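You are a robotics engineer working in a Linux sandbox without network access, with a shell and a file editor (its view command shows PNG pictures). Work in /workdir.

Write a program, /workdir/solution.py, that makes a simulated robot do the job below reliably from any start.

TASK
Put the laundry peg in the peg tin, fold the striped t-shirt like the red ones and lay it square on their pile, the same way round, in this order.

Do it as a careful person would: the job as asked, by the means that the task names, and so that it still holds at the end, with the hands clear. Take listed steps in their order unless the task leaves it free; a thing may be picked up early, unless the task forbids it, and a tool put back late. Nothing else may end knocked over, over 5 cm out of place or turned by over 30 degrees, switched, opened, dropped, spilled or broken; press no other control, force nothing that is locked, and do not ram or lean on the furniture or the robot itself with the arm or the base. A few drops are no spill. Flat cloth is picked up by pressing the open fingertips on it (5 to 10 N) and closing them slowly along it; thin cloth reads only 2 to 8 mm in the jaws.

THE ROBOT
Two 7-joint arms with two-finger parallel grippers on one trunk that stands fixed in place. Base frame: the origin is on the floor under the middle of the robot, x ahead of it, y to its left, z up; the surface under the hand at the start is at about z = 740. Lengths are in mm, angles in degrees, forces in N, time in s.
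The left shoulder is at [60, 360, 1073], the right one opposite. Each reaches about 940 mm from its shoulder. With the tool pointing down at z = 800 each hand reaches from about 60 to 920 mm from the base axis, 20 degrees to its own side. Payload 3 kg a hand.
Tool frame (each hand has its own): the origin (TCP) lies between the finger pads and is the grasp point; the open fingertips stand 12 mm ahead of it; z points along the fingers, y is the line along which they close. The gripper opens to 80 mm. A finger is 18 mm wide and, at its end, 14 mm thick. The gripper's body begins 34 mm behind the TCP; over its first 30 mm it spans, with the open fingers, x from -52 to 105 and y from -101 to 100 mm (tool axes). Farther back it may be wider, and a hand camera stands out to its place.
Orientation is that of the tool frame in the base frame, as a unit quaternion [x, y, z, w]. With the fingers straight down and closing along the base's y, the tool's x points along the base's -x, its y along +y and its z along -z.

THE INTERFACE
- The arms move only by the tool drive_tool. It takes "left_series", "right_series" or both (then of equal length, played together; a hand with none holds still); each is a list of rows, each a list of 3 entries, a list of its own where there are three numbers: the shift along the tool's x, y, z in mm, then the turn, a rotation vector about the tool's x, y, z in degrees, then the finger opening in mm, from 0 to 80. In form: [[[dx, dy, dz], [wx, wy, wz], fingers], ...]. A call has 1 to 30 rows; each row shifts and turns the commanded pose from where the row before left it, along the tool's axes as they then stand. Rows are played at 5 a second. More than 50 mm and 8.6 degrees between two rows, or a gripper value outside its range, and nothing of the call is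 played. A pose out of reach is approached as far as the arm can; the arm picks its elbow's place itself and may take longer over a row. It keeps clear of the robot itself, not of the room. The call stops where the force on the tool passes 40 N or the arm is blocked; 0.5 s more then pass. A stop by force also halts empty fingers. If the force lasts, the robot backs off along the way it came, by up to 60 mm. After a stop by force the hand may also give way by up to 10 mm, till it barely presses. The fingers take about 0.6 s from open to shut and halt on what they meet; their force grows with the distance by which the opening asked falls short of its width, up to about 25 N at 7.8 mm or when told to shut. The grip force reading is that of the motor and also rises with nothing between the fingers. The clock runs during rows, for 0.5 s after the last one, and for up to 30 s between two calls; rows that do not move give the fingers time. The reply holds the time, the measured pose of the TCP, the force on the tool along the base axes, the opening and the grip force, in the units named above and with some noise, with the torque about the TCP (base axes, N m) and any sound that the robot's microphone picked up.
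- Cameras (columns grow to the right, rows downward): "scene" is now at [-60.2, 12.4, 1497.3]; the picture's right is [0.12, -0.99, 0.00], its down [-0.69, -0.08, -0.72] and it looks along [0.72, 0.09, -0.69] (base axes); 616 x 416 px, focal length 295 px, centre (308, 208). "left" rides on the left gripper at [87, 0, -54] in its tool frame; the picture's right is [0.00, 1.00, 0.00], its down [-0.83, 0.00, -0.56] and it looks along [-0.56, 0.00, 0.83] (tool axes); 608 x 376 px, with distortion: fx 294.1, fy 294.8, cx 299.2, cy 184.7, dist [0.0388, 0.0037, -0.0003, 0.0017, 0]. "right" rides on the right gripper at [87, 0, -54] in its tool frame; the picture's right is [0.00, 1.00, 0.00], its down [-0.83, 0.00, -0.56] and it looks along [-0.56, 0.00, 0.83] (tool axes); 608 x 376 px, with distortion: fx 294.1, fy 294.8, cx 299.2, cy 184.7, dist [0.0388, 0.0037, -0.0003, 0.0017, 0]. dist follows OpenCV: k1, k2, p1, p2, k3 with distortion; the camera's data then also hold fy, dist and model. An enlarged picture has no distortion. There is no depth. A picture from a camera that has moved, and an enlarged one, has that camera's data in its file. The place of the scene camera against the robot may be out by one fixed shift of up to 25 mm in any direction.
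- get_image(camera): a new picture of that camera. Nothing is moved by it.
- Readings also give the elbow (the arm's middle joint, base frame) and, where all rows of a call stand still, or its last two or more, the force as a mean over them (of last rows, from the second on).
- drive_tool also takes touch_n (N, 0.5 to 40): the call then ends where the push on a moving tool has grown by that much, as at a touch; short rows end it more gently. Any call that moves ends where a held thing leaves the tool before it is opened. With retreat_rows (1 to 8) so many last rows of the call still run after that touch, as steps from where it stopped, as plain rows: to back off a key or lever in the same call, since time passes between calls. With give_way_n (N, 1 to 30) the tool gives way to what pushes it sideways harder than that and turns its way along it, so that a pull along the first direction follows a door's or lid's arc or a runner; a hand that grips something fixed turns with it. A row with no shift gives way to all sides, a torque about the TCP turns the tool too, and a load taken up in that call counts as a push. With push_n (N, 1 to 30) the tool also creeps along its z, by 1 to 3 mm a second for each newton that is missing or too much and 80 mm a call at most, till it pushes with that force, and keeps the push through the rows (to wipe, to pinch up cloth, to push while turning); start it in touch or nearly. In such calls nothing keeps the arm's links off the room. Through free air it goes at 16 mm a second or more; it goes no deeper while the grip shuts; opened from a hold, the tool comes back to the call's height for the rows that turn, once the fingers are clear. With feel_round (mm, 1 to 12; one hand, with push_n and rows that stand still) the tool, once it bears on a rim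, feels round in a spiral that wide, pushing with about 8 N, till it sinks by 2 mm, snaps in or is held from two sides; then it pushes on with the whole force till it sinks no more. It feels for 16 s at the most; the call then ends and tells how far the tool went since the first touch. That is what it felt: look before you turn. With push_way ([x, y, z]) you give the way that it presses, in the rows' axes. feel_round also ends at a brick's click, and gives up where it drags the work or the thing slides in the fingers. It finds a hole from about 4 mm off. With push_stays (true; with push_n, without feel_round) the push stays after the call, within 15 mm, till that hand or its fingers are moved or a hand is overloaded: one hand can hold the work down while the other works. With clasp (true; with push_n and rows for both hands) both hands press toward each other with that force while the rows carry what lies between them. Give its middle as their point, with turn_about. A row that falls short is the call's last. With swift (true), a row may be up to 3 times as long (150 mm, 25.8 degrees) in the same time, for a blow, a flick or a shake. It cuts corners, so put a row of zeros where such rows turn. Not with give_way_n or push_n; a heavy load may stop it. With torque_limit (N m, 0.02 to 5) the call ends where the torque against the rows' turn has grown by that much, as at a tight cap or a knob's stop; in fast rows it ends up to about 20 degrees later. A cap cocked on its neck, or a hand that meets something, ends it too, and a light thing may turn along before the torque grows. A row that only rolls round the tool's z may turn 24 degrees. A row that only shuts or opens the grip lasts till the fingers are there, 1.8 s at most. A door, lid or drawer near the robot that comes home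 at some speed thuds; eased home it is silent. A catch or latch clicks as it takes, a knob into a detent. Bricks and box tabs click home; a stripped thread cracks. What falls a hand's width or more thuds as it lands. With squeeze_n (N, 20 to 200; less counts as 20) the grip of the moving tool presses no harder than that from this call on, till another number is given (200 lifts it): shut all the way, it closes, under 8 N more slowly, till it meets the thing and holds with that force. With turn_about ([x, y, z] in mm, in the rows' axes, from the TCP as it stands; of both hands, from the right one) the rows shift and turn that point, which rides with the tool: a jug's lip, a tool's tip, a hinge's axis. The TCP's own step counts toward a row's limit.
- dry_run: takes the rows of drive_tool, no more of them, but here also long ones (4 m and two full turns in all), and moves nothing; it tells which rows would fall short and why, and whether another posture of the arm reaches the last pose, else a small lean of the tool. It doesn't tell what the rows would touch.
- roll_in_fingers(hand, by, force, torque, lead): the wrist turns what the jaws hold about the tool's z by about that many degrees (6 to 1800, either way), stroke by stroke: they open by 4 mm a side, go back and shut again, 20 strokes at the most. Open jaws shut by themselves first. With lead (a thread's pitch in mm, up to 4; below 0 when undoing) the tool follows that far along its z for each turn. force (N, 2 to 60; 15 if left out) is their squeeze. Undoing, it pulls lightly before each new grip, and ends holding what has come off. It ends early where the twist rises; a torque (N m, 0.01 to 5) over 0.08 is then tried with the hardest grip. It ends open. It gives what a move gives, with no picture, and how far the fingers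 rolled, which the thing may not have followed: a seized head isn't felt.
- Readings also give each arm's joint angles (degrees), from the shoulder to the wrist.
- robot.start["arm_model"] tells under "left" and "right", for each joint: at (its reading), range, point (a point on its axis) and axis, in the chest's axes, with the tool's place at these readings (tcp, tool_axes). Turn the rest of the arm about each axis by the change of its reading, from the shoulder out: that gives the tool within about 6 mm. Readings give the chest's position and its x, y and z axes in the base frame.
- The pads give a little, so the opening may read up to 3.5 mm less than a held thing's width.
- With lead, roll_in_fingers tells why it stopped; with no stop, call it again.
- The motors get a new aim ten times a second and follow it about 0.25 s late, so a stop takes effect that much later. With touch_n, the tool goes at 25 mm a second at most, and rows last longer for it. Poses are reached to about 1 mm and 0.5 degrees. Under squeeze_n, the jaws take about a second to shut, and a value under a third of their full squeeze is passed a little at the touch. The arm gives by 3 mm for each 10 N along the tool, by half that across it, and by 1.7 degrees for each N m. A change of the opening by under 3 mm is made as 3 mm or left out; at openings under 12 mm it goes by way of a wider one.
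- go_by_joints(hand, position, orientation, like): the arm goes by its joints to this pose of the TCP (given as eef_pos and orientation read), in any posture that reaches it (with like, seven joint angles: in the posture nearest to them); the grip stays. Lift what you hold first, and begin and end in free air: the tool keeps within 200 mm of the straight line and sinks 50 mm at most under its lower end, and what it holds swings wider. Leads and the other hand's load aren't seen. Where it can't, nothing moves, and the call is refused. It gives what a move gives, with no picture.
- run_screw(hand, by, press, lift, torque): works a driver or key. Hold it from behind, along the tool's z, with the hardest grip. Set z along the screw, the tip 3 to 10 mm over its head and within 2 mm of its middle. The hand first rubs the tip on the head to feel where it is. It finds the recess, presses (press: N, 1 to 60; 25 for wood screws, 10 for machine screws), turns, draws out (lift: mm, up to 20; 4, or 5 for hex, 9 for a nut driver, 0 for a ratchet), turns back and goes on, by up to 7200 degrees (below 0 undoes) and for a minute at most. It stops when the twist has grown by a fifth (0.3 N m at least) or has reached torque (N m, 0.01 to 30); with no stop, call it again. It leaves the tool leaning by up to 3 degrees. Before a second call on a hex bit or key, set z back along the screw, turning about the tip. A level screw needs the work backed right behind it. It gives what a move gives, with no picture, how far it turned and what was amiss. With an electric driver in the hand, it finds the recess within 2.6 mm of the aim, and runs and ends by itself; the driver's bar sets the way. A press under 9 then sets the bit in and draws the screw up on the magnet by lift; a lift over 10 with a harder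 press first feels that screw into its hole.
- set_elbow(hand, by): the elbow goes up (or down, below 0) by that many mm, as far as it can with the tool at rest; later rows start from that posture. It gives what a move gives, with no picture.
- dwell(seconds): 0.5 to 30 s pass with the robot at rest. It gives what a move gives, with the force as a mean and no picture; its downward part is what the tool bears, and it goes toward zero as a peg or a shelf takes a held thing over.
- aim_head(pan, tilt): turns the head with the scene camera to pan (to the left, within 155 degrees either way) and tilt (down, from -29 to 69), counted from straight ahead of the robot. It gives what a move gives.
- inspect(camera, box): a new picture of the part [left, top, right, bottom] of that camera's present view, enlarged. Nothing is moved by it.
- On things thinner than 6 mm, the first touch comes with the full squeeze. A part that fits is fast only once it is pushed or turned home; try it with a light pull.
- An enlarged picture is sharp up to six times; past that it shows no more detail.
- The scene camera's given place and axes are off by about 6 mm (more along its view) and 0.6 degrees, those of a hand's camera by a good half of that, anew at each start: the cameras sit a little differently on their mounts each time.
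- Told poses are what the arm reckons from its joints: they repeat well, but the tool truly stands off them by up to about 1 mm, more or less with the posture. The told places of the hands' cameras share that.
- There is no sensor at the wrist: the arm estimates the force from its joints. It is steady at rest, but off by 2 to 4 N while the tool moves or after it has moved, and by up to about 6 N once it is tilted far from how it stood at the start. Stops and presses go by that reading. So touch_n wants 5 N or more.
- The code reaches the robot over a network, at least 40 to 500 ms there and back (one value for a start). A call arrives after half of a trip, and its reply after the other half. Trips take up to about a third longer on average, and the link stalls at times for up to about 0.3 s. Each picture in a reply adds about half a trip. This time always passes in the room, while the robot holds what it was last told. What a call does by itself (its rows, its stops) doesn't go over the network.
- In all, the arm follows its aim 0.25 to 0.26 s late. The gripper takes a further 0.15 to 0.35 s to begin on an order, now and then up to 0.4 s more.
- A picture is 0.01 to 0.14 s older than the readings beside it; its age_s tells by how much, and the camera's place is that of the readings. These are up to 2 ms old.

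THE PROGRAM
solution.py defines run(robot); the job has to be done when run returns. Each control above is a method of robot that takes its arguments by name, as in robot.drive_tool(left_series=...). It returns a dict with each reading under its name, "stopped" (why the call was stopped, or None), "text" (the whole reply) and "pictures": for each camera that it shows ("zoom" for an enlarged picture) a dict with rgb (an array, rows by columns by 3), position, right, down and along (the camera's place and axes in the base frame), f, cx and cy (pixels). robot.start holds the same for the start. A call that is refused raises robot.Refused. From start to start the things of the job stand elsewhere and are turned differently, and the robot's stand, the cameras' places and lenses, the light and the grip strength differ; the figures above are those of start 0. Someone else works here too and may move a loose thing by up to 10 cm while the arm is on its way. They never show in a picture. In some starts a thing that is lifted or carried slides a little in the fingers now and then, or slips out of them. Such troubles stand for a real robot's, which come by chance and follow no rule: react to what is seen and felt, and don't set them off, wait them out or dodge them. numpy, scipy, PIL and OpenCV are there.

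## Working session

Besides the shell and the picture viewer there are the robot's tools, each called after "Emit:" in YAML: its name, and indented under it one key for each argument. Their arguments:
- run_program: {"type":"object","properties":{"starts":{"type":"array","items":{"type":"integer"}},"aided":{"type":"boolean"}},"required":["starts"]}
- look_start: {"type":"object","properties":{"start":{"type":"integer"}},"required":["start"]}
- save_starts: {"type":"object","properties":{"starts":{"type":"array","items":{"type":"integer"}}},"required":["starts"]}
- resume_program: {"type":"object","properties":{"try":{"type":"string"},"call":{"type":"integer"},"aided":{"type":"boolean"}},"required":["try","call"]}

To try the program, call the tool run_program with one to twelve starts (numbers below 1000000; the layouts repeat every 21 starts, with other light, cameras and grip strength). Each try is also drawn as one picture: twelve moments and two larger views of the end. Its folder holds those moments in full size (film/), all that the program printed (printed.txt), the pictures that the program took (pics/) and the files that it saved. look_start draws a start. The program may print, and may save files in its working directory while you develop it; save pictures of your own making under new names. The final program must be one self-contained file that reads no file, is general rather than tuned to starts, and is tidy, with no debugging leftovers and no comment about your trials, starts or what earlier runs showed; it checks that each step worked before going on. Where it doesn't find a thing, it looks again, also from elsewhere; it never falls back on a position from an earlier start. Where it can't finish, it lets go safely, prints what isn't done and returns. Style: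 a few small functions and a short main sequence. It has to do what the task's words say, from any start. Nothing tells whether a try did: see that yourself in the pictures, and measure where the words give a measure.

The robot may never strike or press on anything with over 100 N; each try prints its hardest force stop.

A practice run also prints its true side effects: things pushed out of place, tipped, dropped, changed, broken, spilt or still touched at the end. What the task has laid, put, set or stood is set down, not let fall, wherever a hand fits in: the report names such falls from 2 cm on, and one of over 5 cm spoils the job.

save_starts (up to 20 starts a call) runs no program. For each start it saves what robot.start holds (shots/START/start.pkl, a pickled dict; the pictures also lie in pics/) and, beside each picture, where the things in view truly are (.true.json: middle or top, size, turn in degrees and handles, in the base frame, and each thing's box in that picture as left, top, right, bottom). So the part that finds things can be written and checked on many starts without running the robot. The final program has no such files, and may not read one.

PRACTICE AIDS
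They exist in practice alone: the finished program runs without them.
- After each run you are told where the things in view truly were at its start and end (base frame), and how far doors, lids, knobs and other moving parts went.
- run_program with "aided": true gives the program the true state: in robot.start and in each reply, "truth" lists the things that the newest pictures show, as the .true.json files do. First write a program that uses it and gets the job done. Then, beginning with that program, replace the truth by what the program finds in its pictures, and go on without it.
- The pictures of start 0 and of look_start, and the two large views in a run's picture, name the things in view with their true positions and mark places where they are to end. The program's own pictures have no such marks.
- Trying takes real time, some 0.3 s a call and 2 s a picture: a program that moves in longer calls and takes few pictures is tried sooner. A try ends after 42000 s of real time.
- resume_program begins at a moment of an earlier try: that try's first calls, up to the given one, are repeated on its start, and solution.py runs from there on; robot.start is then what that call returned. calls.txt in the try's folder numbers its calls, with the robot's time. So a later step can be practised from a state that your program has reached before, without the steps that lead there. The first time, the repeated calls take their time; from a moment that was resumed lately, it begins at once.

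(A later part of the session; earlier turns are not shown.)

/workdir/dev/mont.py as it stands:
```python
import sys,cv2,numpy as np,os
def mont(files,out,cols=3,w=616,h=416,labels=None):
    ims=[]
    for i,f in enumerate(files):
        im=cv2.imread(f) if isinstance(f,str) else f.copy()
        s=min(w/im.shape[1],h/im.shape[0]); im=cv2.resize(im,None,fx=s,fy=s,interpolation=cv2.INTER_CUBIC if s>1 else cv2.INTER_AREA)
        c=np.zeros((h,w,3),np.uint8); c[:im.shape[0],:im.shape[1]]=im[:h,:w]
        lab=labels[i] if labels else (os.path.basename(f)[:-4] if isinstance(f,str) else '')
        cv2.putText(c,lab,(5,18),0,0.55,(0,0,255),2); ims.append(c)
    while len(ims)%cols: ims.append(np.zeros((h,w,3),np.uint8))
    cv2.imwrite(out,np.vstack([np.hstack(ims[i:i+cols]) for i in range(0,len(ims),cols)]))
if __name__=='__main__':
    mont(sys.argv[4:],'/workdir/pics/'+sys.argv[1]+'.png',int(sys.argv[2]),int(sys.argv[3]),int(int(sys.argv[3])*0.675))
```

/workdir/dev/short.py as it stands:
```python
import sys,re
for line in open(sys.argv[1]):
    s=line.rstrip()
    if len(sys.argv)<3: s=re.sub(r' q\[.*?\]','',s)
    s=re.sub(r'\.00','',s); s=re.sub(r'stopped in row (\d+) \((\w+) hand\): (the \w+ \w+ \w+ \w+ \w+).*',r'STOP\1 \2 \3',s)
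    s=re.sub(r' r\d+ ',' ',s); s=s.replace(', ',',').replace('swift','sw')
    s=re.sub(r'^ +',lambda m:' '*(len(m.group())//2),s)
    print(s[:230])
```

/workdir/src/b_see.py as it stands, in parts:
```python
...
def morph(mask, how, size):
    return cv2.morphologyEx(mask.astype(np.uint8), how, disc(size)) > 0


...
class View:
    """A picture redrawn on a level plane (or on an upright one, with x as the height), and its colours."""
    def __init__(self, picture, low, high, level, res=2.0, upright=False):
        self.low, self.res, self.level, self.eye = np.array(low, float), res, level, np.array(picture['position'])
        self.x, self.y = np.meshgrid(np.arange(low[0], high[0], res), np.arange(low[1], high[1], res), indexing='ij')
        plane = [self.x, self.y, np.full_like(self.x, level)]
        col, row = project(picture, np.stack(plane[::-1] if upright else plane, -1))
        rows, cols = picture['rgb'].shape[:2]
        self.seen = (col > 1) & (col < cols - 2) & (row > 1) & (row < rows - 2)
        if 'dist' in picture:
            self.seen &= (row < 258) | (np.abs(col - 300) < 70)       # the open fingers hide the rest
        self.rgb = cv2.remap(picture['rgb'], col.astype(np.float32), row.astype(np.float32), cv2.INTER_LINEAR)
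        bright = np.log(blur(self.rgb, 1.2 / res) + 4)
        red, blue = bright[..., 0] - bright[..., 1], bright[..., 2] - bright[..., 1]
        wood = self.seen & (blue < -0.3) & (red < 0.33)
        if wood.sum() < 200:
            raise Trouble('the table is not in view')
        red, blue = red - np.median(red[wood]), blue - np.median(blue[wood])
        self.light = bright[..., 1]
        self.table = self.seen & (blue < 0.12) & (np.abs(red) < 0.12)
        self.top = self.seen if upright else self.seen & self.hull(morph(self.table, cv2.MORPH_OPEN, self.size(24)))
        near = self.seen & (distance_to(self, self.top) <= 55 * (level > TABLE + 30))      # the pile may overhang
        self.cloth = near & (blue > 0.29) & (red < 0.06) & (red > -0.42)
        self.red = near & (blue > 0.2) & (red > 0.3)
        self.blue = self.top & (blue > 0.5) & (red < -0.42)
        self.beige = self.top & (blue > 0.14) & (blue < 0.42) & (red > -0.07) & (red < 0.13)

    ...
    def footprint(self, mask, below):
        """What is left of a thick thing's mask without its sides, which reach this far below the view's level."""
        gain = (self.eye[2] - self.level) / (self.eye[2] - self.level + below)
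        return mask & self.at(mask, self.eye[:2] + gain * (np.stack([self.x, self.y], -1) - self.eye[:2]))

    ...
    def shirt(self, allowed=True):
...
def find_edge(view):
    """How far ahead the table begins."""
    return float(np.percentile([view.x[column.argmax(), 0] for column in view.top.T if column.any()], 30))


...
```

View /workdir/pics/m.png

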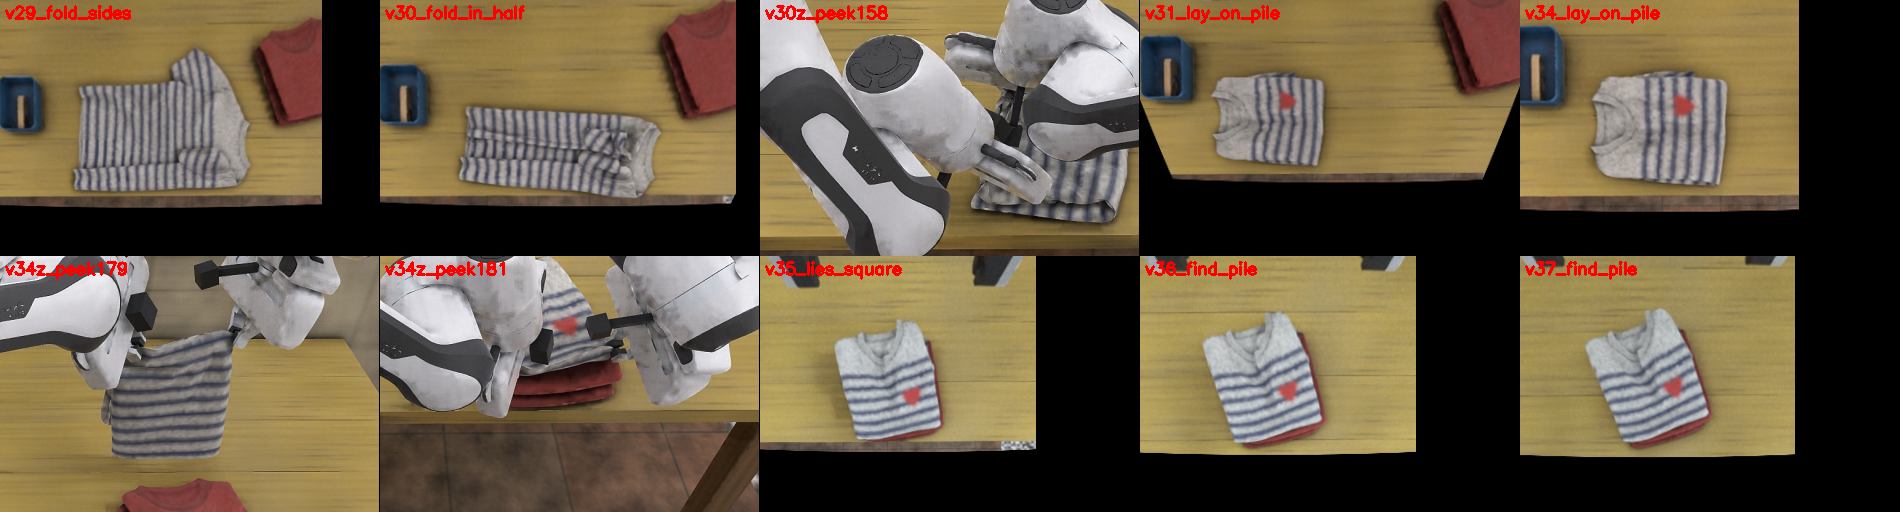

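```bash
cd /workdir; python3 dev/mont.py m 6 310 runs/022_start44/v28_*.png runs/022_start44/v29*.png runs/022_start44/v32*.png runs/022_start44/v33*.png runs/022_start45/v25_*.png runs/022_start45/v26*.png runs/022_start45/v29*.png runs/022_start45/v30*.png runs/022_start59/v28_*.png runs/022_start59/v29*.png runs/022_start59/v32*.png runs/022_start59/v33*.png; python3 dev/short.py runs/022_start44/log.txt q | sed -n '/> carry_to_pile/,/lies_square/p' | cut -c1-260
```

```text
 > carry_to_pile . [..] ([611.7,83.2],227.28,189.16,92.12) ([647.2,-250.8],229,189,11.77) False
  > pinch_right_end . [..] ([611.7,83.2],227.28,189.16,92.12) left 26 19
   #160 t330.8 sw L[381,523,1099] F[0,0,1] w79.9 g0 q[-52,-38,22,148,15,69,-40] R[381,-520,1100] F[0,-1,-1] w79.9 g0 q[-138,64,129,144,-45,89,15]
   #161 t336.6 hand position orientation like
   #162 t338.9 sw L[688,106,881] F[0,0,0] w79.9 g0 q[-9,51,41,81,-26,72,36] R[541,-157,881] F[0,1,1] w79.9 g0 q[5,12,18,146,2,4,-12]
   #163 t340.6 sw L[691,-22,772] F[0,1,1] w41.0 g0 q[11,72,35,54,-28,74,41] R[541,-27,772] F[0,2,1] w41.0 g0 q[36,35,-2,129,-8,-5,10]
   #164 t344.0 push_n L[687,-2,762] F[0,-1,6] w3.2 g36 q[8,70,35,61,-28,70,41] R[546,-4,758] F[0,0,4] w5.6 g36 q[39,39,-3,125,-7,-4,11]
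  < pinch_right_end {l:[689.9,-1.4],r:[539.9,-6.6]}
  #165 t350.2 L[764,-151,1014] F[0,-1,-1] w2.9 g36 q[62,69,-61,49,63,57,119] R[794,-297,1015] F[1,1,-1] w5.0 g35 q[-38,55,64,74,-34,72,-114]
   truth (774,-222,903) ((737,-115,833),(756,-297,853),(765,-216,834),(772,-131,820)) neck (789,-228,762) open 0.12 top 1021 {c:((734,-328,866),(809,-308,922),(820,-143,825),(730,-119,848))}
  #167 t354.0 L[542,-197,813] F[-1,-1,0] w2.9 g36 q[102,76,-63,93,91,38,104] R[574,-344,812] F[2,0,2] w5.0 g36 q[-70,49,60,133,-51,28,-109]
   truth (642,-250,795) ((669,-124,779),(680,-310,783),(686,-238,796),(723,-149,783)) neck (774,-237,760) open 0.31 top 826 {c:((567,-349,796),(754,-331,761),(754,-147,805),(546,-180,788))}
  #169 t357.4 L[513,-203,924] F[-1,0,2] w24.8 g0 q[101,60,-68,95,79,60,111] R[543,-349,924] F[1,0,0] w25.0 g0 q[-89,41,85,139,-38,44,-111]
  #170 t358.7 sw L[513,-73,983] F[0,0,0] w24.8 g0 q[111,49,-82,115,75,62,99] R[543,-479,984] F[0,-2,-2] w25.0 g0 q[-106,45,93,131,-35,59,-125]
  #171 t361.4 sw L[381,520,1101] F[0,-2,0] w79.9 g0 q[125,39,-155,147,16,70,-42] R[381,-519,1100] F[0,-1,0] w79.7 g0 q[-146,57,132,145,-39,83,9]
  #172 t367.2 hand position orientation like
  #173 t373.6 hand position orientation like
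> lies_square . .
```

View /workdir/pics/m.png

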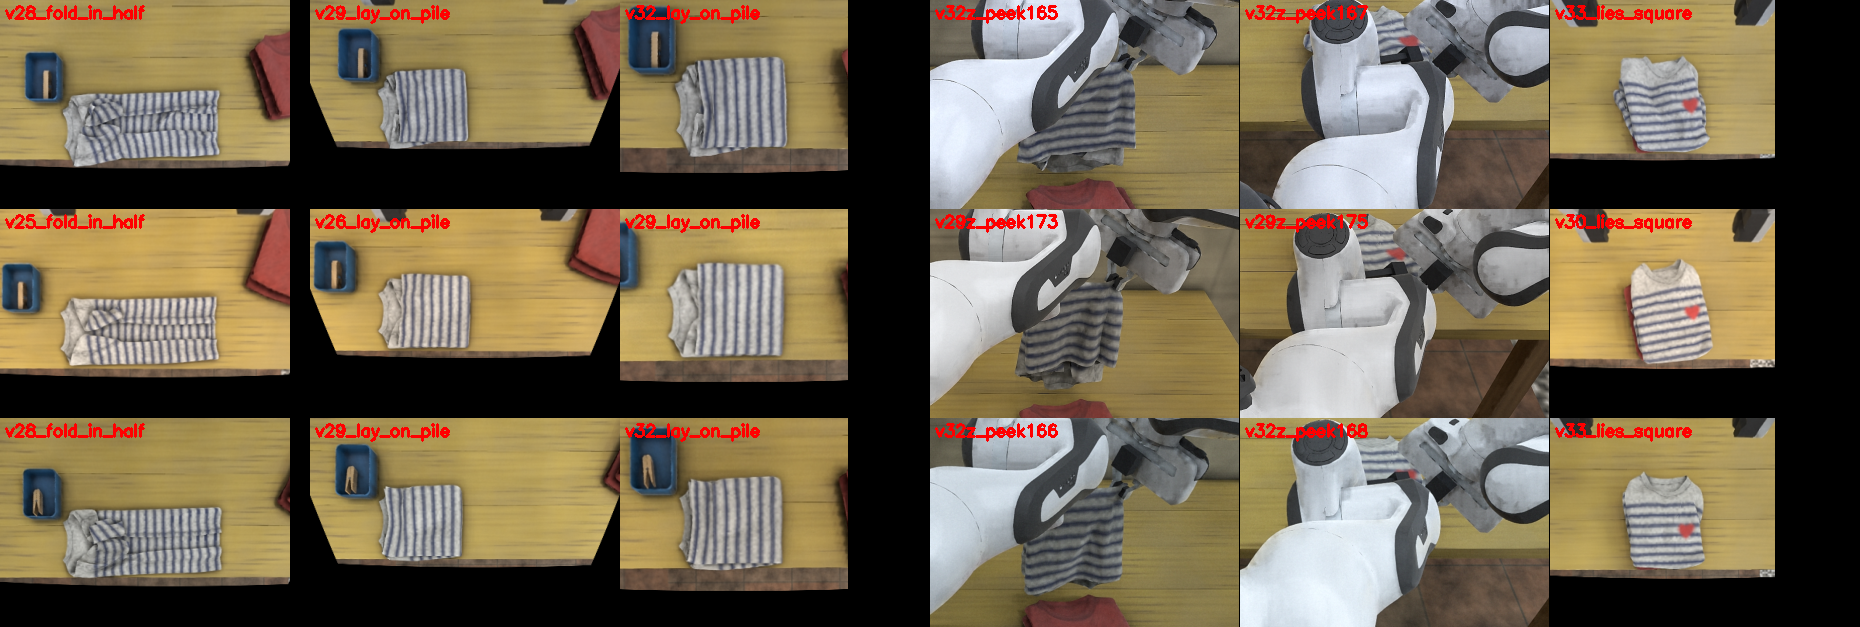

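```bash
cd /workdir; cat > dev/t_sq.py <<'EOF'
import sys, glob, pickle, numpy as np
exec(open('/workdir/src/a_head.py').read() + open('/workdir/src/b_see.py').read())
ims=[]
for p in sorted(glob.glob(sys.argv[1])):
    pic, a, k, truth = pickle.load(open(p, 'rb'))
    view = View(pic, *a, **k)
    m=view.footprint(view.shirt(),12)
    t=[t for t in truth if t['name'].startswith('striped')][0]
    print(p,{k:v for k,v in t.items() if k not in('box','name')}, [(t['centre'],t['yaw']) for t in truth if t['name'].startswith('folded')])
    big=View(pic,np.array(t['centre'][:2])-190,np.array(t['centre'][:2])+190,a[2],0.75).rgb
    im=view.rgb.copy(); im[m&~morph(m,cv2.MORPH_ERODE,3)]=(0,255,0)
    ims.append(np.vstack([cv2.resize(big[::-1,::-1,::-1],(480,480)),cv2.resize(im[::-1,::-1,::-1],(480,446))]))
cv2.imwrite('pics/m.png',np.hstack(ims))
EOF
python3 dev/t_sq.py 'runs/022_*/v*lies_square.pkl'
```

```text
runs/022_start44/v33_lies_square.pkl {'centre': [641.0, -251.0, 796.0], 'corners': [[548.0, -345.0, 809.0], [750.0, -333.0, 761.0], [756.0, -150.0, 804.0], [538.0, -190.0, 799.0]], 'top_z': 825.0, 'own_corners': [[668.0, -124.0, 777.0], [676.0, -311.0, 783.0], [686.0, -239.0, 795.0], [722.0, -149.0, 783.0]], 'lies_open': 0.33, 'neck': [771.0, -241.0, 759.0]} [([644.0, -238.0, 771.0], -79.0), ([655.0, -257.0, 750.0], -81.0)]
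runs/022_start45/v30_lies_square.pkl {'centre': [632.0, -253.0, 795.0], 'corners': [[554.0, -354.0, 796.0], [772.0, -307.0, 771.0], [747.0, -155.0, 792.0], [519.0, -184.0, 794.0]], 'top_z': 818.0, 'own_corners': [[668.0, -179.0, 787.0], [683.0, -325.0, 779.0], [703.0, -261.0, 796.0], [687.0, -189.0, 792.0]], 'lies_open': 0.31, 'neck': [768.0, -220.0, 772.0]} [([643.0, -231.0, 771.0], -80.0), ([638.0, -228.0, 750.0], -79.0)]
runs/022_start55/v35_lies_square.pkl {'centre': [640.0, -229.0, 795.0], 'corners': [[558.0, -330.0, 799.0], [764.0, -277.0, 803.0], [720.0, -119.0, 812.0], [536.0, -158.0, 798.0]], 'top_z': 821.0, 'own_corners': [[730.0, -185.0, 785.0], [728.0, -236.0, 791.0], [686.0, -316.0, 794.0], [617.0, -151.0, 791.0]], 'lies_open': 0.27, 'neck': [757.0, -214.0, 784.0]} [([644.0, -244.0, 771.0], -80.0), ([643.0, -232.0, 750.0], -83.0)]
runs/022_start59/v33_lies_square.pkl {'centre': [634.0, -246.0, 797.0], 'corners': [[545.0, -335.0, 810.0], [744.0, -326.0, 773.0], [742.0, -163.0, 798.0], [537.0, -170.0, 797.0]], 'top_z': 820.0, 'own_corners': [[719.0, -161.0, 793.0], [703.0, -266.0, 788.0], [672.0, -245.0, 791.0], [677.0, -198.0, 803.0]], 'lies_open': 0.28, 'neck': [755.0, -247.0, 783.0]} [([643.0, -241.0, 771.0], -81.0), ([643.0, -231.0, 750.0], -82.0)]
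```

View /workdir/pics/m.png

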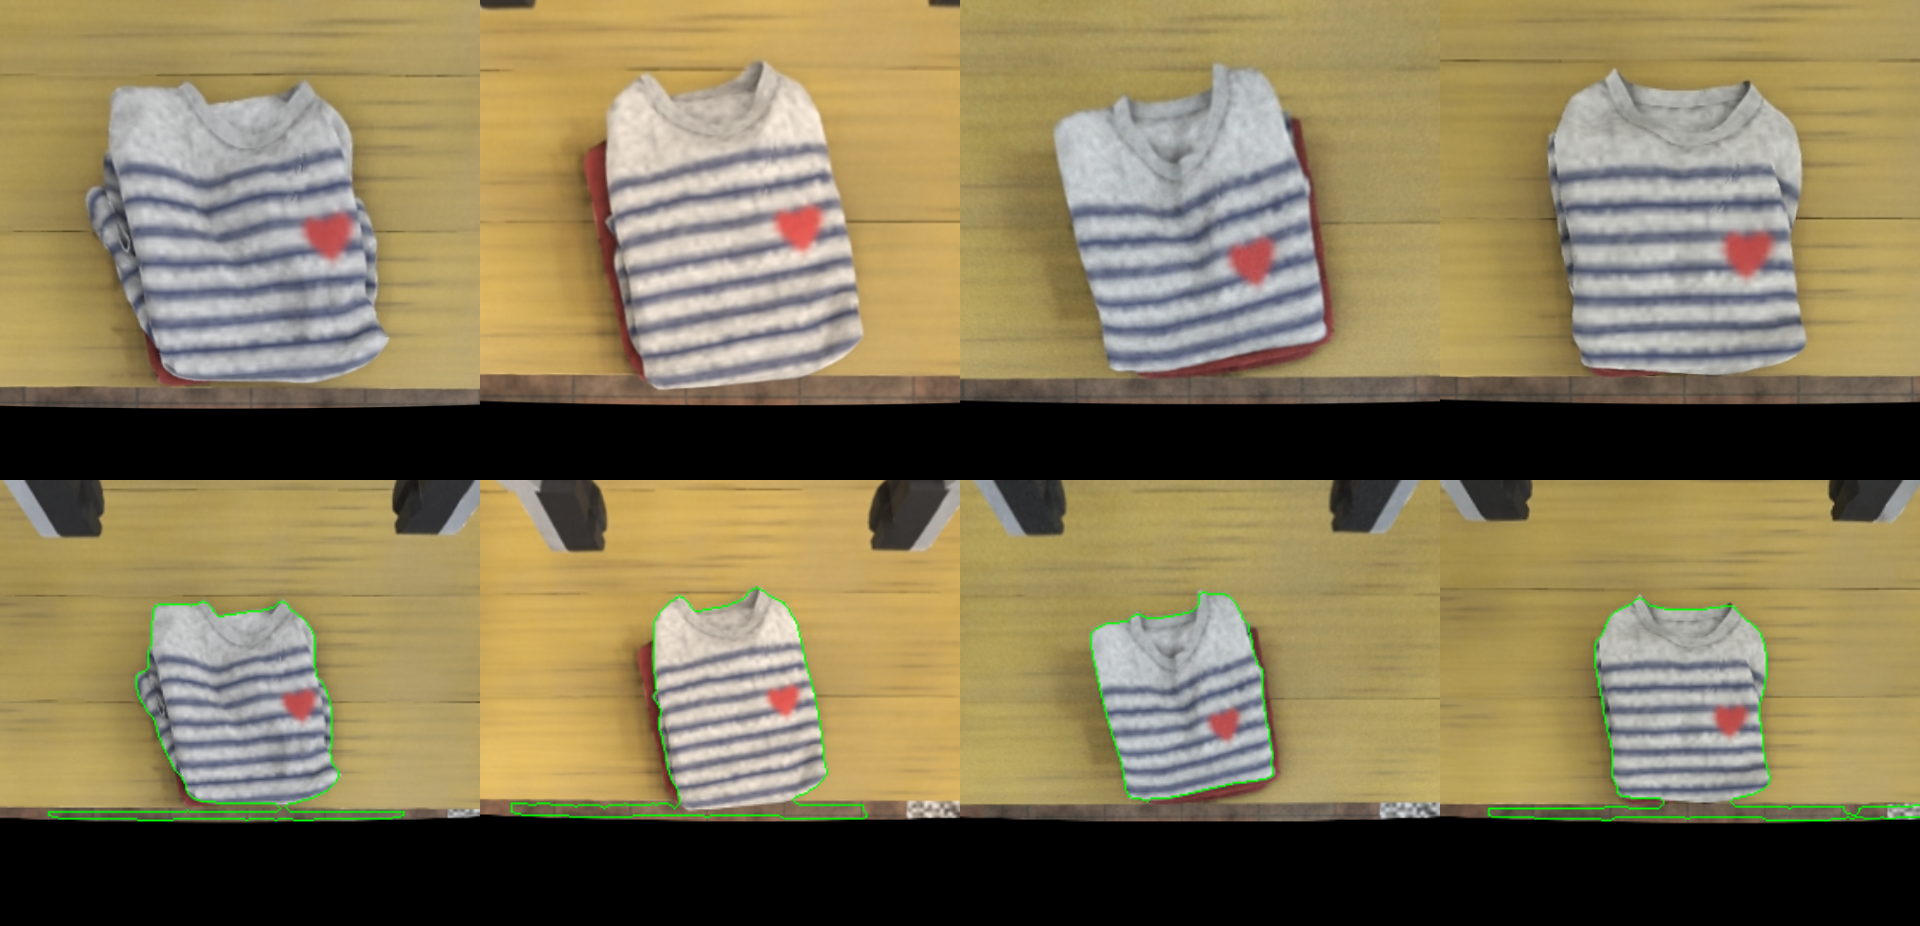

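```bash
cd /workdir; for n in 46 49 55 44 26; do echo == $n; python3 dev/short.py runs/022_start$n/log.txt q | sed -n '/> fold_in_half/,/< pinch_right_end\|let_go/p' | grep -v truth | cut -c1-230 | head -18; done
```

```text
== 46
> fold_in_half . . -89.36
 #158 t300.6 sw L[469,449,1021] F[0,-1,0] w80.1 g0 q[-19,-19,7,147,3,52,-59] R[620,0,1154] F[0,2,1] w79.6 g0 q[25,27,9,67,1,93,34]
  view v33_fold_in_half
 < outline_of ([609.7,-48.0],420,180,-90)
 > pinch_right_end . [..] ([609.7,-48.0],420,180,-90) right 30 13
  #160 t303.7 sw L[380,520,1100] F[-1,0,1] w80.1 g0 q[-32,-36,4,148,3,68,-29] R[381,-520,1098] F[1,2,-1] w79.6 g0 q[-2,-38,-21,148,-14,69,-14]
  #161 t306.3 sw L[536,-110,882] F[0,0,1] w80.1 g0 q[18,32,26,113,-40,21,36] R[685,-392,882] F[1,0,-1] w79.6 g0 q[7,38,-13,90,9,73,-1]
  #162 t308.0 sw L[535,-239,789] F[0,0,-1] w45.1 g0 q[36,56,19,84,-42,28,42] R[684,-259,795] F[2,3,1] w44.5 g0 q[14,47,-8,88,12,66,9] STOP5 right the force on the tool passed
  !  pinch_right_end STOP5 right the force on the tool passed
 !  fold_in_half STOP5 right the force on the tool passed
> let_go . .
== 49
> fold_in_half . . -88.50
 #143 t333.0 sw L[470,450,1019] F[0,0,0] w79.8 g0 q[-36,-20,23,146,10,52,-65] R[629,-1,1154] F[-1,0,1] w80.1 g0 q[50,31,-29,64,19,96,24]
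  view v29_fold_in_half
 < outline_of ([617.6,-25.0],423.15,181.09,-93.50)
 > pinch_right_end . [..] ([617.6,-25.0],423.15,181.09,-93.50) right 30 13
  #145 t336.3 sw L[379,520,1100] F[-1,1,-1] w79.8 g0 q[-47,-37,18,148,11,69,-36] R[380,-520,1101] F[1,1,1] w80.1 g0 q[29,-52,-45,146,-35,79,5]
  #146 t339.0 hand position orientation like
  #147 t343.2 sw L[533,-83,882] F[0,0,0] w79.8 g0 q[2,35,40,116,-53,24,38] R[680,-375,882] F[1,0,2] w80.1 g0 q[-14,37,14,92,-5,72,13]
  #148 t345.1 sw L[530,-214,794] F[1,0,0] w44.7 g0 q[23,56,32,90,-57,30,44] R[679,-243,795] F[0,0,2] w45.0 g0 q[-4,47,15,89,-5,64,23] STOP5 right the force on the tool passed
  !  pinch_right_end STOP5 right the force on the tool passed
 !  fold_in_half STOP5 right the force on the tool passed
> let_go . .
== 55
> fold_in_half . . -88.26
 #151 t319.9 sw L[631,15,1153] F[1,-2,0] w80.0 g0 q[14,29,24,67,-6,94,35] R[470,-434,1020] F[1,-2,1] w80.0 g0 q[38,-28,-47,146,-24,56,-36]
  view v30_fold_in_half
 < outline_of ([627.1,10.0],428.76,180.09,-95.65)
 > pinch_right_end . [..] ([627.1,10.0],428.76,180.09,-95.65) right 30 13
  #153 t322.7 sw L[380,519,1097] F[1,-1,0] w80.0 g0 q[-18,-36,-8,148,-5,67,-22] R[380,-520,1100] F[0,-1,1] w80.0 g0 q[15,-44,-35,147,-25,73,-4]
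  #154 t324.8 hand position orientation like
  #155 t327.3 sw L[532,-55,882] F[0,-1,-1] w80.0 g0 q[24,25,16,124,-22,14,17] R[680,-343,880] F[1,-2,1] w80.0 g0 q[-12,38,15,92,-5,72,15]
  #156 t329.0 sw L[533,-184,765] F[0,-1,0] w44.8 g0 q[42,51,6,97,-27,14,30] R[681,-212,766] F[2,0,2] w45.0 g0 q[-2,52,17,86,-7,62,26]
  #157 t331.9 push_n L[539,-166,757] F[1,-3,6] w2.3 g21 q[40,50,6,99,-28,11,29] R[680,-189,756] F[0,-4,6] w2.3 g21 q[0,54,17,84,-7,62,27]
 < pinch_right_end {r:[682.8,-189.3],l:[534.8,-161.8]}
== 44
> fold_in_half . . 89.37
 #137 t287.6 sw L[468,423,1020] F[0,0,-1] w79.6 g0 q[1,-20,-10,148,-4,52,-50] R[625,-24,1152] F[2,-1,0] w79.9 g0 q[28,25,2,71,4,92,30]
  view v28_fold_in_half
 < outline_of ([613.7,-17.5],418.74,179.63,91.91)
 > pinch_right_end . [..] ([613.7,-17.5],418.74,179.63,91.91) right 30 13
  #139 t290.3 sw L[380,520,1101] F[0,1,1] w79.6 g0 q[-15,-36,-10,148,-7,68,-21] R[380,-520,1099] F[0,-1,0] w79.9 g0 q[5,-40,-27,147,-18,70,-10]
  #140 t292.2 hand position orientation like
  #141 t294.8 sw L[546,-94,881] F[-1,-1,1] w79.6 g0 q[26,30,16,114,-33,20,38] R[694,-355,880] F[0,-2,-1] w79.9 g0 q[-10,40,14,87,-9,74,6]
  #142 t296.5 sw L[545,-224,765] F[0,0,2] w44.6 g0 q[42,56,10,84,-35,24,46] R[695,-223,765] F[0,-3,1] w44.8 g0 q[-1,55,16,80,-10,66,17]
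  #143 t300.0 push_n L[548,-204,758] F[0,0,5] w1.8 g36 q[40,55,9,88,-36,21,46] R[692,-201,758] F[-1,-2,9] w2.0 g36 q[0,56,16,80,-10,66,18]
 < pinch_right_end {r:[694.8,-201.4],l:[544.8,-201.2]}
== 26
> fold_in_half . . -89.46
 #180 t345.1 sw L[471,377,1019] F[-1,-1,0] w80.1 g0 q[-2,-20,0,148,0,52,-48] R[675,-72,1152] F[1,0,-4] w79.8 g0 q[15,32,14,60,-4,96,27]
  view v37_fold_in_half
 < outline_of ([655.1,-96.2],421.75,180.89,-95.96)
 > pinch_right_end . [..] ([655.1,-96.2],421.75,180.89,-95.96) right 30 13
  #182 t348.3 sw L[380,520,1100] F[-2,-1,0] w80.1 g0 q[-20,-36,-6,148,-4,68,-23] R[380,-519,1100] F[0,0,-2] w79.8 g0 q[-12,-36,-13,148,-8,68,-19]
  #183 t351.5 sw L[561,-160,883] F[-1,0,-1] w80.1 g0 q[27,39,21,100,-35,27,35] R[709,-436,881] F[1,-2,-2] w79.8 g0 q[-3,43,-5,81,2,76,-3]
  #184 t353.1 sw L[559,-292,767] F[-1,-2,1] w45.1 g0 q[43,69,16,61,-34,34,36] R[710,-304,766] F[0,0,0] w44.8 g0 q[5,54,-1,80,5,66,7]
  #185 t356.1 push_n L[566,-272,758] F[-1,-1,5] w0.0 g32 q[41,68,15,66,-35,32,36] R[710,-280,758] F[-1,0,6] w2.5 g45 q[6,55,0,79,5,65,9]
  #186 t357.4 sw L[558,-287,761] F[-1,-1,-1] w54.9 g0 q[42,69,16,62,-34,34,36]
  #187 t360.7 push_n L[565,-262,758] F[0,-2,5] w0.0 g34 q[40,66,15,69,-35,30,37]
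  !  pinch_right_end the fingers took no cloth
 !  fold_in_half the fingers took no cloth
> let_go . .
```

```bash
cd /workdir; python3 dev/mont.py m 4 450 runs/022_start46/v32_*.png runs/022_start46/v33_*.png runs/022_start49/v28_*.png runs/022_start49/v29_*.png runs/022_start26/v36_*.png runs/022_start26/v37_*.png runs/022_start46/v28_*.png runs/022_start46/v30_*.png; ls runs/022_start46/film runs/022_start49/film
```

```text
runs/022_start46/film:
00_0s.png
01_21s.png
02_44s.png
03_61s.png
04_85s.png
05_108s.png
06_138s.png
07_183s.png
08_230s.png
09_274s.png
10_344s.png
11_409s.png

runs/022_start49/film:
00_0s.png
01_22s.png
02_45s.png
03_69s.png
04_96s.png
05_124s.png
06_149s.png
07_196s.png
08_247s.png
09_311s.png
10_388s.png
11_470s.png
```

View /workdir/pics/m.png

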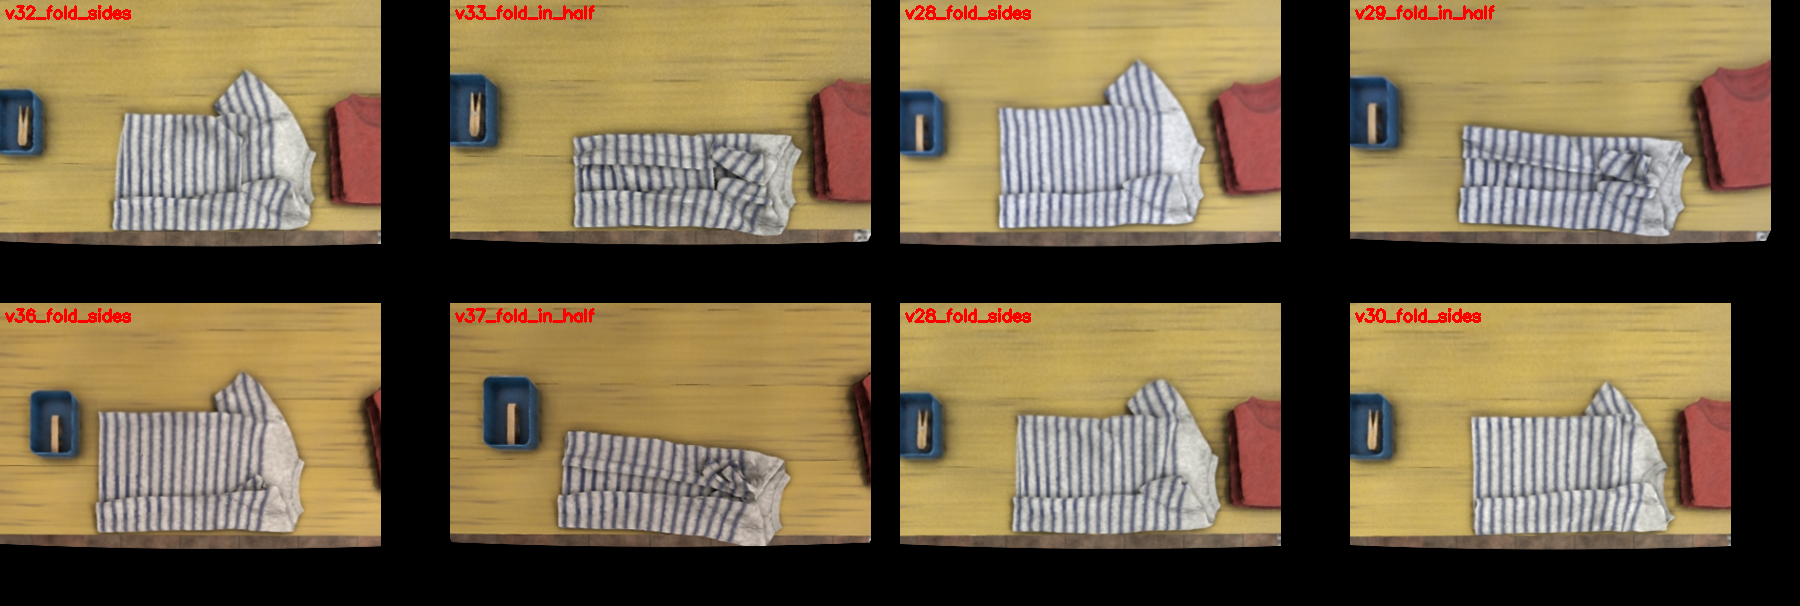

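```bash
cd /workdir; for n in 26 44 45 46 49 55 57 59; do echo == $n; python3 dev/short.py runs/022_start$n/log.txt | grep -B4 -A7 "lies_true True" | cut -c1-250 | grep -v "view\|fold_in_half\|pinch_far\|lies_true\|fold_sides"; done
```

```text
== 26
  #176 t334.5 sw L[823,104,762] F[-1,0,0] w40.0 g0 R[869,-220,761] F[1,1,-2] w39.8 g0
  #177 t337.0 push_n L[805,100,757] F[-2,-1,7] w2.2 g45 R[853,-221,758] F[2,3,3] w2.8 g45
 > fold_side . Lie([667.6,119.7],-89.5) {r:(181.90,352.70),l:(137.15,14.45)} -1
  #178 t340.2 L[721,106,766] F[-1,-2,-1] w2.2 g45 R[678,-234,766] F[2,3,0] w2.8 g44
  #179 t342.4 L[688,106,866] F[-1,-1,1] w20.2 g0 R[646,-233,865] F[3,1,0] w19.6 g0
 #180 t345.1 sw L[471,377,1019] F[-1,-1,0] w80.1 g0 R[675,-72,1152] F[1,0,-4] w79.8 g0
  truth (657,-111,747) ((630,116,747),(719,104,751),(685,-209,761),(662,-227,746)) neck (639,-303,742) open 0.49 top 782 {c:((712,-304,754),(760,106,746),(587,117,746),(545,-274,745))}
== 44
  #133 t276.9 sw L[822,84,764] F[0,1,1] w39.6 g0 R[774,-204,761] F[0,0,0] w39.8 g0
  #134 t280.2 push_n L[802,86,757] F[0,-2,4] w2.2 g12 R[754,-203,755] F[1,0,5] w2.3 g36
 > fold_side . Lie([617.2,-228.1],89.4) {l:(181.33,352.70),r:(136.60,14.45)} 1
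  #135 t283.2 L[631,124,768] F[0,-1,2] w2.2 g12 R[671,-215,766] F[0,2,0] w2.3 g36
  #136 t285.5 L[597,125,866] F[1,-1,1] w19.3 g0 R[638,-214,866] F[1,0,0] w19.4 g0
 #137 t287.6 sw L[468,423,1020] F[0,0,-1] w79.6 g0 R[625,-24,1152] F[2,-1,0] w79.9 g0
  truth (617,7,748) ((668,-218,749),(588,-214,746),(613,142,759),(656,123,772)) neck (612,196,742) open 0.51 top 775 {c:((538,-222,742),(710,-220,753),(683,186,744),(505,174,751))}
== 45
  #142 t305.3 sw L[813,142,760] F[0,0,-2] w40.0 g0 R[782,-169,762] F[-1,1,1] w39.5 g0
  #143 t308.0 push_n L[795,144,755] F[0,0,8] w3.9 g19 R[763,-171,755] F[3,2,6] w2.5 g42
 > fold_side . Lie([623.7,-194.3],89.5) {l:(168.04,352.70),r:(139.46,14.45)} 1
  #144 t310.5 L[649,159,765] F[1,0,-2] w3.4 g42 R[674,-182,766] F[-2,2,1] w2.5 g42
  #145 t312.7 L[615,158,865] F[-1,-1,-2] w21.3 g0 R[641,-180,865] F[-1,1,-1] w20.4 g0
 #146 t314.8 sw L[471,450,1019] F[0,1,-1] w79.5 g0 R[627,0,1154] F[-2,0,0] w80.1 g0
  truth (626,42,749) ((667,-180,749),(593,-181,746),(589,159,745),(670,155,752)) neck (630,237,742) open 0.52 top 773 {c:((549,-191,754),(720,-187,753),(711,219,752),(531,215,760))}
== 46
  #154 t290.9 sw L[758,120,762] F[-1,-1,0] w40.0 g0 R[813,-157,761] F[0,1,1] w40.0 g0
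  #155 t293.4 push_n L[739,121,755] F[0,-1,6] w3.1 g43 R[794,-161,755] F[1,0,6] w3.6 g15
 > fold_side . Lie([607.8,156.8],-89.4) {r:(183.09,352.70),l:(130.54,14.45)} -1
  #156 t295.9 L[668,144,767] F[0,-1,1] w3.1 g43 R[619,-196,767] F[1,1,2] w3.6 g14
  #157 t298.6 L[635,142,866] F[-1,0,0] w21.1 g0 R[587,-196,866] F[0,0,0] w20.6 g0
 #158 t300.6 sw L[469,449,1021] F[0,-1,0] w80.1 g0 R[620,0,1154] F[0,2,1] w79.6 g0
  truth (615,-63,750) ((577,156,745),(660,159,750),(648,-185,750),(596,-190,753)) neck (622,-251,742) open 0.49 top 776 {c:((695,-245,754),(698,164,744),(527,161,747),(516,-224,754))}
== 49
  #139 t321.9 sw L[779,174,762] F[-1,0,0] w40.0 g0 R[839,-138,762] F[0,0,1] w40.0 g0
  #140 t324.6 push_n L[761,174,755] F[3,0,6] w2.1 g36 R[821,-139,757] F[2,0,6] w1.8 g36
 > fold_side . Lie([620.9,187.7],-88.5) {r:(191.46,352.70),l:(139.56,14.45)} -1
  #141 t327.7 L[670,175,766] F[0,0,1] w2.1 g36 R[628,-164,767] F[0,0,3] w1.8 g35
  #142 t330.7 L[640,174,866] F[-1,0,-1] w19.0 g0 R[596,-166,866] F[0,-1,2] w19.0 g0
 #143 t333.0 sw L[470,450,1019] F[0,0,0] w79.8 g0 R[629,-1,1154] F[-1,0,1] w80.1 g0
  truth (617,-40,748) ((595,186,755),(681,179,755),(647,-158,762),(605,-171,752)) neck (614,-233,742) open 0.50 top 776 {c:((683,-227,753),(721,177,749),(539,190,750),(519,-210,747))}
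--
  #190 t461.7 push_n L[808,116,757] F[-2,1,6] w0.0 g1 R[756,-178,754] F[0,0,6] w2.1 g36
  #191 t463.3 sw L[824,117,758] F[0,0,1] w50.2 g0
  #192 t466.4 push_n L[800,118,756] F[0,-1,6] w2.1 g36
 > fold_side . Lie([623.0,-201.6],88.8) {l:(169.98,352.70),r:(132.24,14.45)} 1
  #193 t469.3 L[651,150,767] F[-1,0,1] w2.1 g36 R[681,-188,767] F[1,0,1] w2.1 g36
TIME UP
== 55
  #146 t308.3 push_n L[778,197,756] F[1,-2,4] w0.0 g16 R[832,-112,757] F[3,-1,5] w2.5 g21
  #147 t309.6 sw L[790,200,759] F[1,1,0] w50.0 g0
  #148 t312.1 push_n L[766,197,755] F[2,0,6] w3.0 g21
 > fold_side . Lie([626.9,223.8],-88.3) {r:(195.38,352.70),l:(138.47,14.45)} -1
  #149 t315.3 L[679,212,766] F[-1,-2,0] w3.0 g21 R[632,-130,766] F[1,0,0] w2.5 g21
  #150 t317.7 L[645,210,866] F[-1,-2,-1] w20.1 g0 R[600,-130,866] F[1,-1,0] w20.3 g0
 #151 t319.9 sw L[631,15,1153] F[1,-2,0] w80.0 g0 R[470,-434,1020] F[1,-2,1] w80.0 g0
  truth (621,-8,748) ((603,227,745),(664,206,757),(647,-133,763),(590,-124,756)) neck (614,-203,742) open 0.50 top 775 {c:((663,-222,742),(721,214,747),(559,231,743),(526,-182,747))}
== 57
  #178 t442.8 sw L[813,136,761] F[0,0,2] w40.0 g0 R[749,-180,762] F[1,0,1] w40.0 g0
  #179 t446.6 push_n L[794,139,755] F[0,0,7] w3.4 g18 R[730,-178,755] F[3,0,7] w2.8 g26
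 > fold_side . Lie([614.6,-183.9],90.8) {l:(184.18,352.70),r:(115.78,14.45)} 1
  #180 t449.8 L[616,169,768] F[0,0,0] w3.2 g26 R[688,-168,767] F[1,0,2] w2.8 g26
TIME UP
== 59
  #133 t286.1 sw L[824,94,762] F[1,0,1] w40.0 g0 R[775,-223,761] F[-1,0,0] w39.8 g0
  #134 t288.6 push_n L[807,94,758] F[3,-1,6] w2.1 g30 R[758,-221,756] F[1,0,6] w2.1 g30
 > fold_side . Lie([617.7,-231.1],89.9) {l:(188.29,352.70),r:(140.21,14.45)} 1
  #135 t291.6 L[620,121,767] F[1,-1,1] w2.1 g30 R[666,-217,766] F[-1,0,-1] w2.1 g30
  #136 t293.9 L[586,122,866] F[0,-1,-1] w19.2 g0 R[634,-216,867] F[0,0,0] w19.2 g0
 #137 t296.2 sw L[471,430,1020] F[1,-1,0] w79.6 g0 R[627,-20,1152] F[0,0,-1] w79.8 g0
  truth (619,-2,748) ((653,-227,753),(594,-221,749),(618,101,755),(649,108,766)) neck (620,193,742) open 0.50 top 780 {c:((542,-227,754),(710,-222,745),(673,204,742),(533,182,756))}
```

```bash
cd /workdir; cat > dev/t_col.py <<'EOF'
import sys, glob, pickle, numpy as np
exec(open('/workdir/src/a_head.py').read() + open('/workdir/src/b_see.py').read().replace("self.light = bright[..., 1]","self.light = bright[..., 1]; self.R, self.B, self.L = red, blue, bright[...,1]-np.median(bright[...,1][wood])"))
seen=set()
for p in sorted(glob.glob(sys.argv[1])):
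    n=p.split('/')[1]
    if n in seen: continue
    seen.add(n)
    pic, a, k, truth = pickle.load(open(p, 'rb'))
    v = View(pic, *a, **k)
    m=morph(v.shirt(),cv2.MORPH_ERODE,3); e=find_edge(v)
    fl=morph(v.seen&(v.x<e-3)&(v.y>-380),cv2.MORPH_ERODE,3)
    if fl.sum()<20: continue
    q=lambda a,ps: np.percentile(a,ps).round(2)
    print(n,'cloth R',q(v.R[m],[50,95,99]),'L',q(v.L[m],[1,5,50]),'| floor R',q(v.R[fl],[1,5,50]),'L',q(v.L[fl],[50,95,99]),'B',q(v.B[fl],[50,95]),q(v.B[m],[5,50]))
EOF
python3 dev/t_col.py 'runs/0[12][29]_*/v*fold_sides.pkl'
```

```text
019_start21 cloth R [-0.14 -0.13 -0.12] L [-0.77 -0.55  0.03] | floor R [-0.18 -0.17  0.01] L [-0.48  0.06  0.19] B [0.37 0.63] [0.49 0.52]
019_start22 cloth R [-0.14 -0.13 -0.11] L [-0.56 -0.43  0.06] | floor R [-0.01  0.    0.02] L [-0.51 -0.31 -0.23] B [0.36 0.38] [0.49 0.53]
019_start23 cloth R [-0.14 -0.13 -0.1 ] L [-0.62 -0.46  0.02] | floor R [-0.01 -0.    0.02] L [-0.55 -0.35 -0.25] B [0.37 0.4 ] [0.51 0.55]
019_start24 cloth R [-0.14 -0.13 -0.1 ] L [-0.76 -0.55 -0.06] | floor R [-0.01 -0.    0.02] L [-0.56 -0.38 -0.33] B [0.36 0.39] [0.5  0.54]
019_start25 cloth R [-0.14 -0.13 -0.11] L [-0.59 -0.42  0.05] | floor R [-0.01 -0.    0.02] L [-0.5  -0.25 -0.2 ] B [0.36 0.38] [0.5  0.54]
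019_start28 cloth R [-0.14 -0.13 -0.1 ] L [-0.6  -0.45  0.02] | floor R [-0.12 -0.01  0.02] L [-0.58 -0.31 -0.11] B [0.36 0.4 ] [0.49 0.53]
019_start30 cloth R [-0.15 -0.14  0.05] L [-0.63 -0.47  0.06] | floor R [-0.02 -0.01  0.02] L [-0.58 -0.4  -0.3 ] B [0.37 0.4 ] [0.51 0.54]
019_start31 cloth R [-0.14 -0.13 -0.11] L [-0.6  -0.4   0.06] | floor R [-0.01 -0.01  0.02] L [-0.55 -0.31 -0.26] B [0.36 0.38] [0.49 0.53]
019_start34 cloth R [-0.14 -0.13 -0.11] L [-0.74 -0.52  0.01] | floor R [-0.13 -0.01  0.02] L [-0.52 -0.3  -0.17] B [0.36 0.4 ] [0.5  0.53]
019_start36 cloth R [-0.14 -0.13 -0.11] L [-0.55 -0.38  0.07] | floor R [-0.02 -0.01  0.01] L [-0.54 -0.31 -0.26] B [0.37 0.39] [0.49 0.53]
019_start37 cloth R [-0.14 -0.13 -0.12] L [-0.59 -0.45  0.08] | floor R [-0.14 -0.13  0.02] L [-0.46  0.09  0.34] B [0.36 0.5 ] [0.49 0.53]
022_start26 cloth R [-0.14 -0.13 -0.11] L [-0.63 -0.49  0.06] | floor R [-0.17 -0.15  0.02] L [-0.52  0.19  0.27] B [0.38 0.6 ] [0.51 0.54]
022_start29 cloth R [-0.14 -0.13 -0.11] L [-0.67 -0.47  0.  ] | floor R [-0.02 -0.01  0.03] L [-0.58 -0.41 -0.33] B [0.35 0.39] [0.49 0.52]
022_start42 cloth R [-0.15 -0.14 -0.11] L [-0.53 -0.38  0.07] | floor R [-0.12 -0.02  0.01] L [-0.51 -0.26 -0.19] B [0.35 0.38] [0.49 0.53]
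022_start43 cloth R [-0.14 -0.13 -0.11] L [-0.77 -0.49  0.04] | floor R [-0.01 -0.    0.02] L [-0.6  -0.39 -0.31] B [0.36 0.39] [0.5  0.53]
022_start44 cloth R [-0.14 -0.13 -0.11] L [-0.72 -0.51  0.05] | floor R [-0.01 -0.    0.02] L [-0.55 -0.36 -0.28] B [0.36 0.39] [0.5  0.53]
022_start45 cloth R [-0.14 -0.12 -0.05] L [-0.61 -0.45  0.03] | floor R [-0.    0.    0.03] L [-0.55 -0.34 -0.28] B [0.36 0.38] [0.51 0.54]
022_start46 cloth R [-0.14 -0.13 -0.11] L [-0.47 -0.37  0.07] | floor R [-0.13 -0.01  0.02] L [-0.56 -0.32 -0.2 ] B [0.36 0.39] [0.5  0.54]
022_start49 cloth R [-0.14 -0.13 -0.1 ] L [-0.55 -0.37  0.06] | floor R [-0.16 -0.11  0.02] L [-0.57 -0.31  0.13] B [0.36 0.5 ] [0.49 0.53]
022_start55 cloth R [-0.14 -0.13 -0.11] L [-0.67 -0.42  0.07] | floor R [-0.15 -0.12  0.02] L [-0.5  -0.24  0.12] B [0.37 0.52] [0.5  0.54]
022_start57 cloth R [-0.14 -0.13 -0.11] L [-0.74 -0.51  0.02] | floor R [-0.01 -0.    0.02] L [-0.5  -0.25 -0.19] B [0.37 0.39] [0.51 0.54]
022_start59 cloth R [-0.14 -0.13 -0.11] L [-0.67 -0.51  0.03] | floor R [-0.01 -0.    0.02] L [-0.55 -0.38 -0.29] B [0.36 0.39] [0.5  0.54]
```

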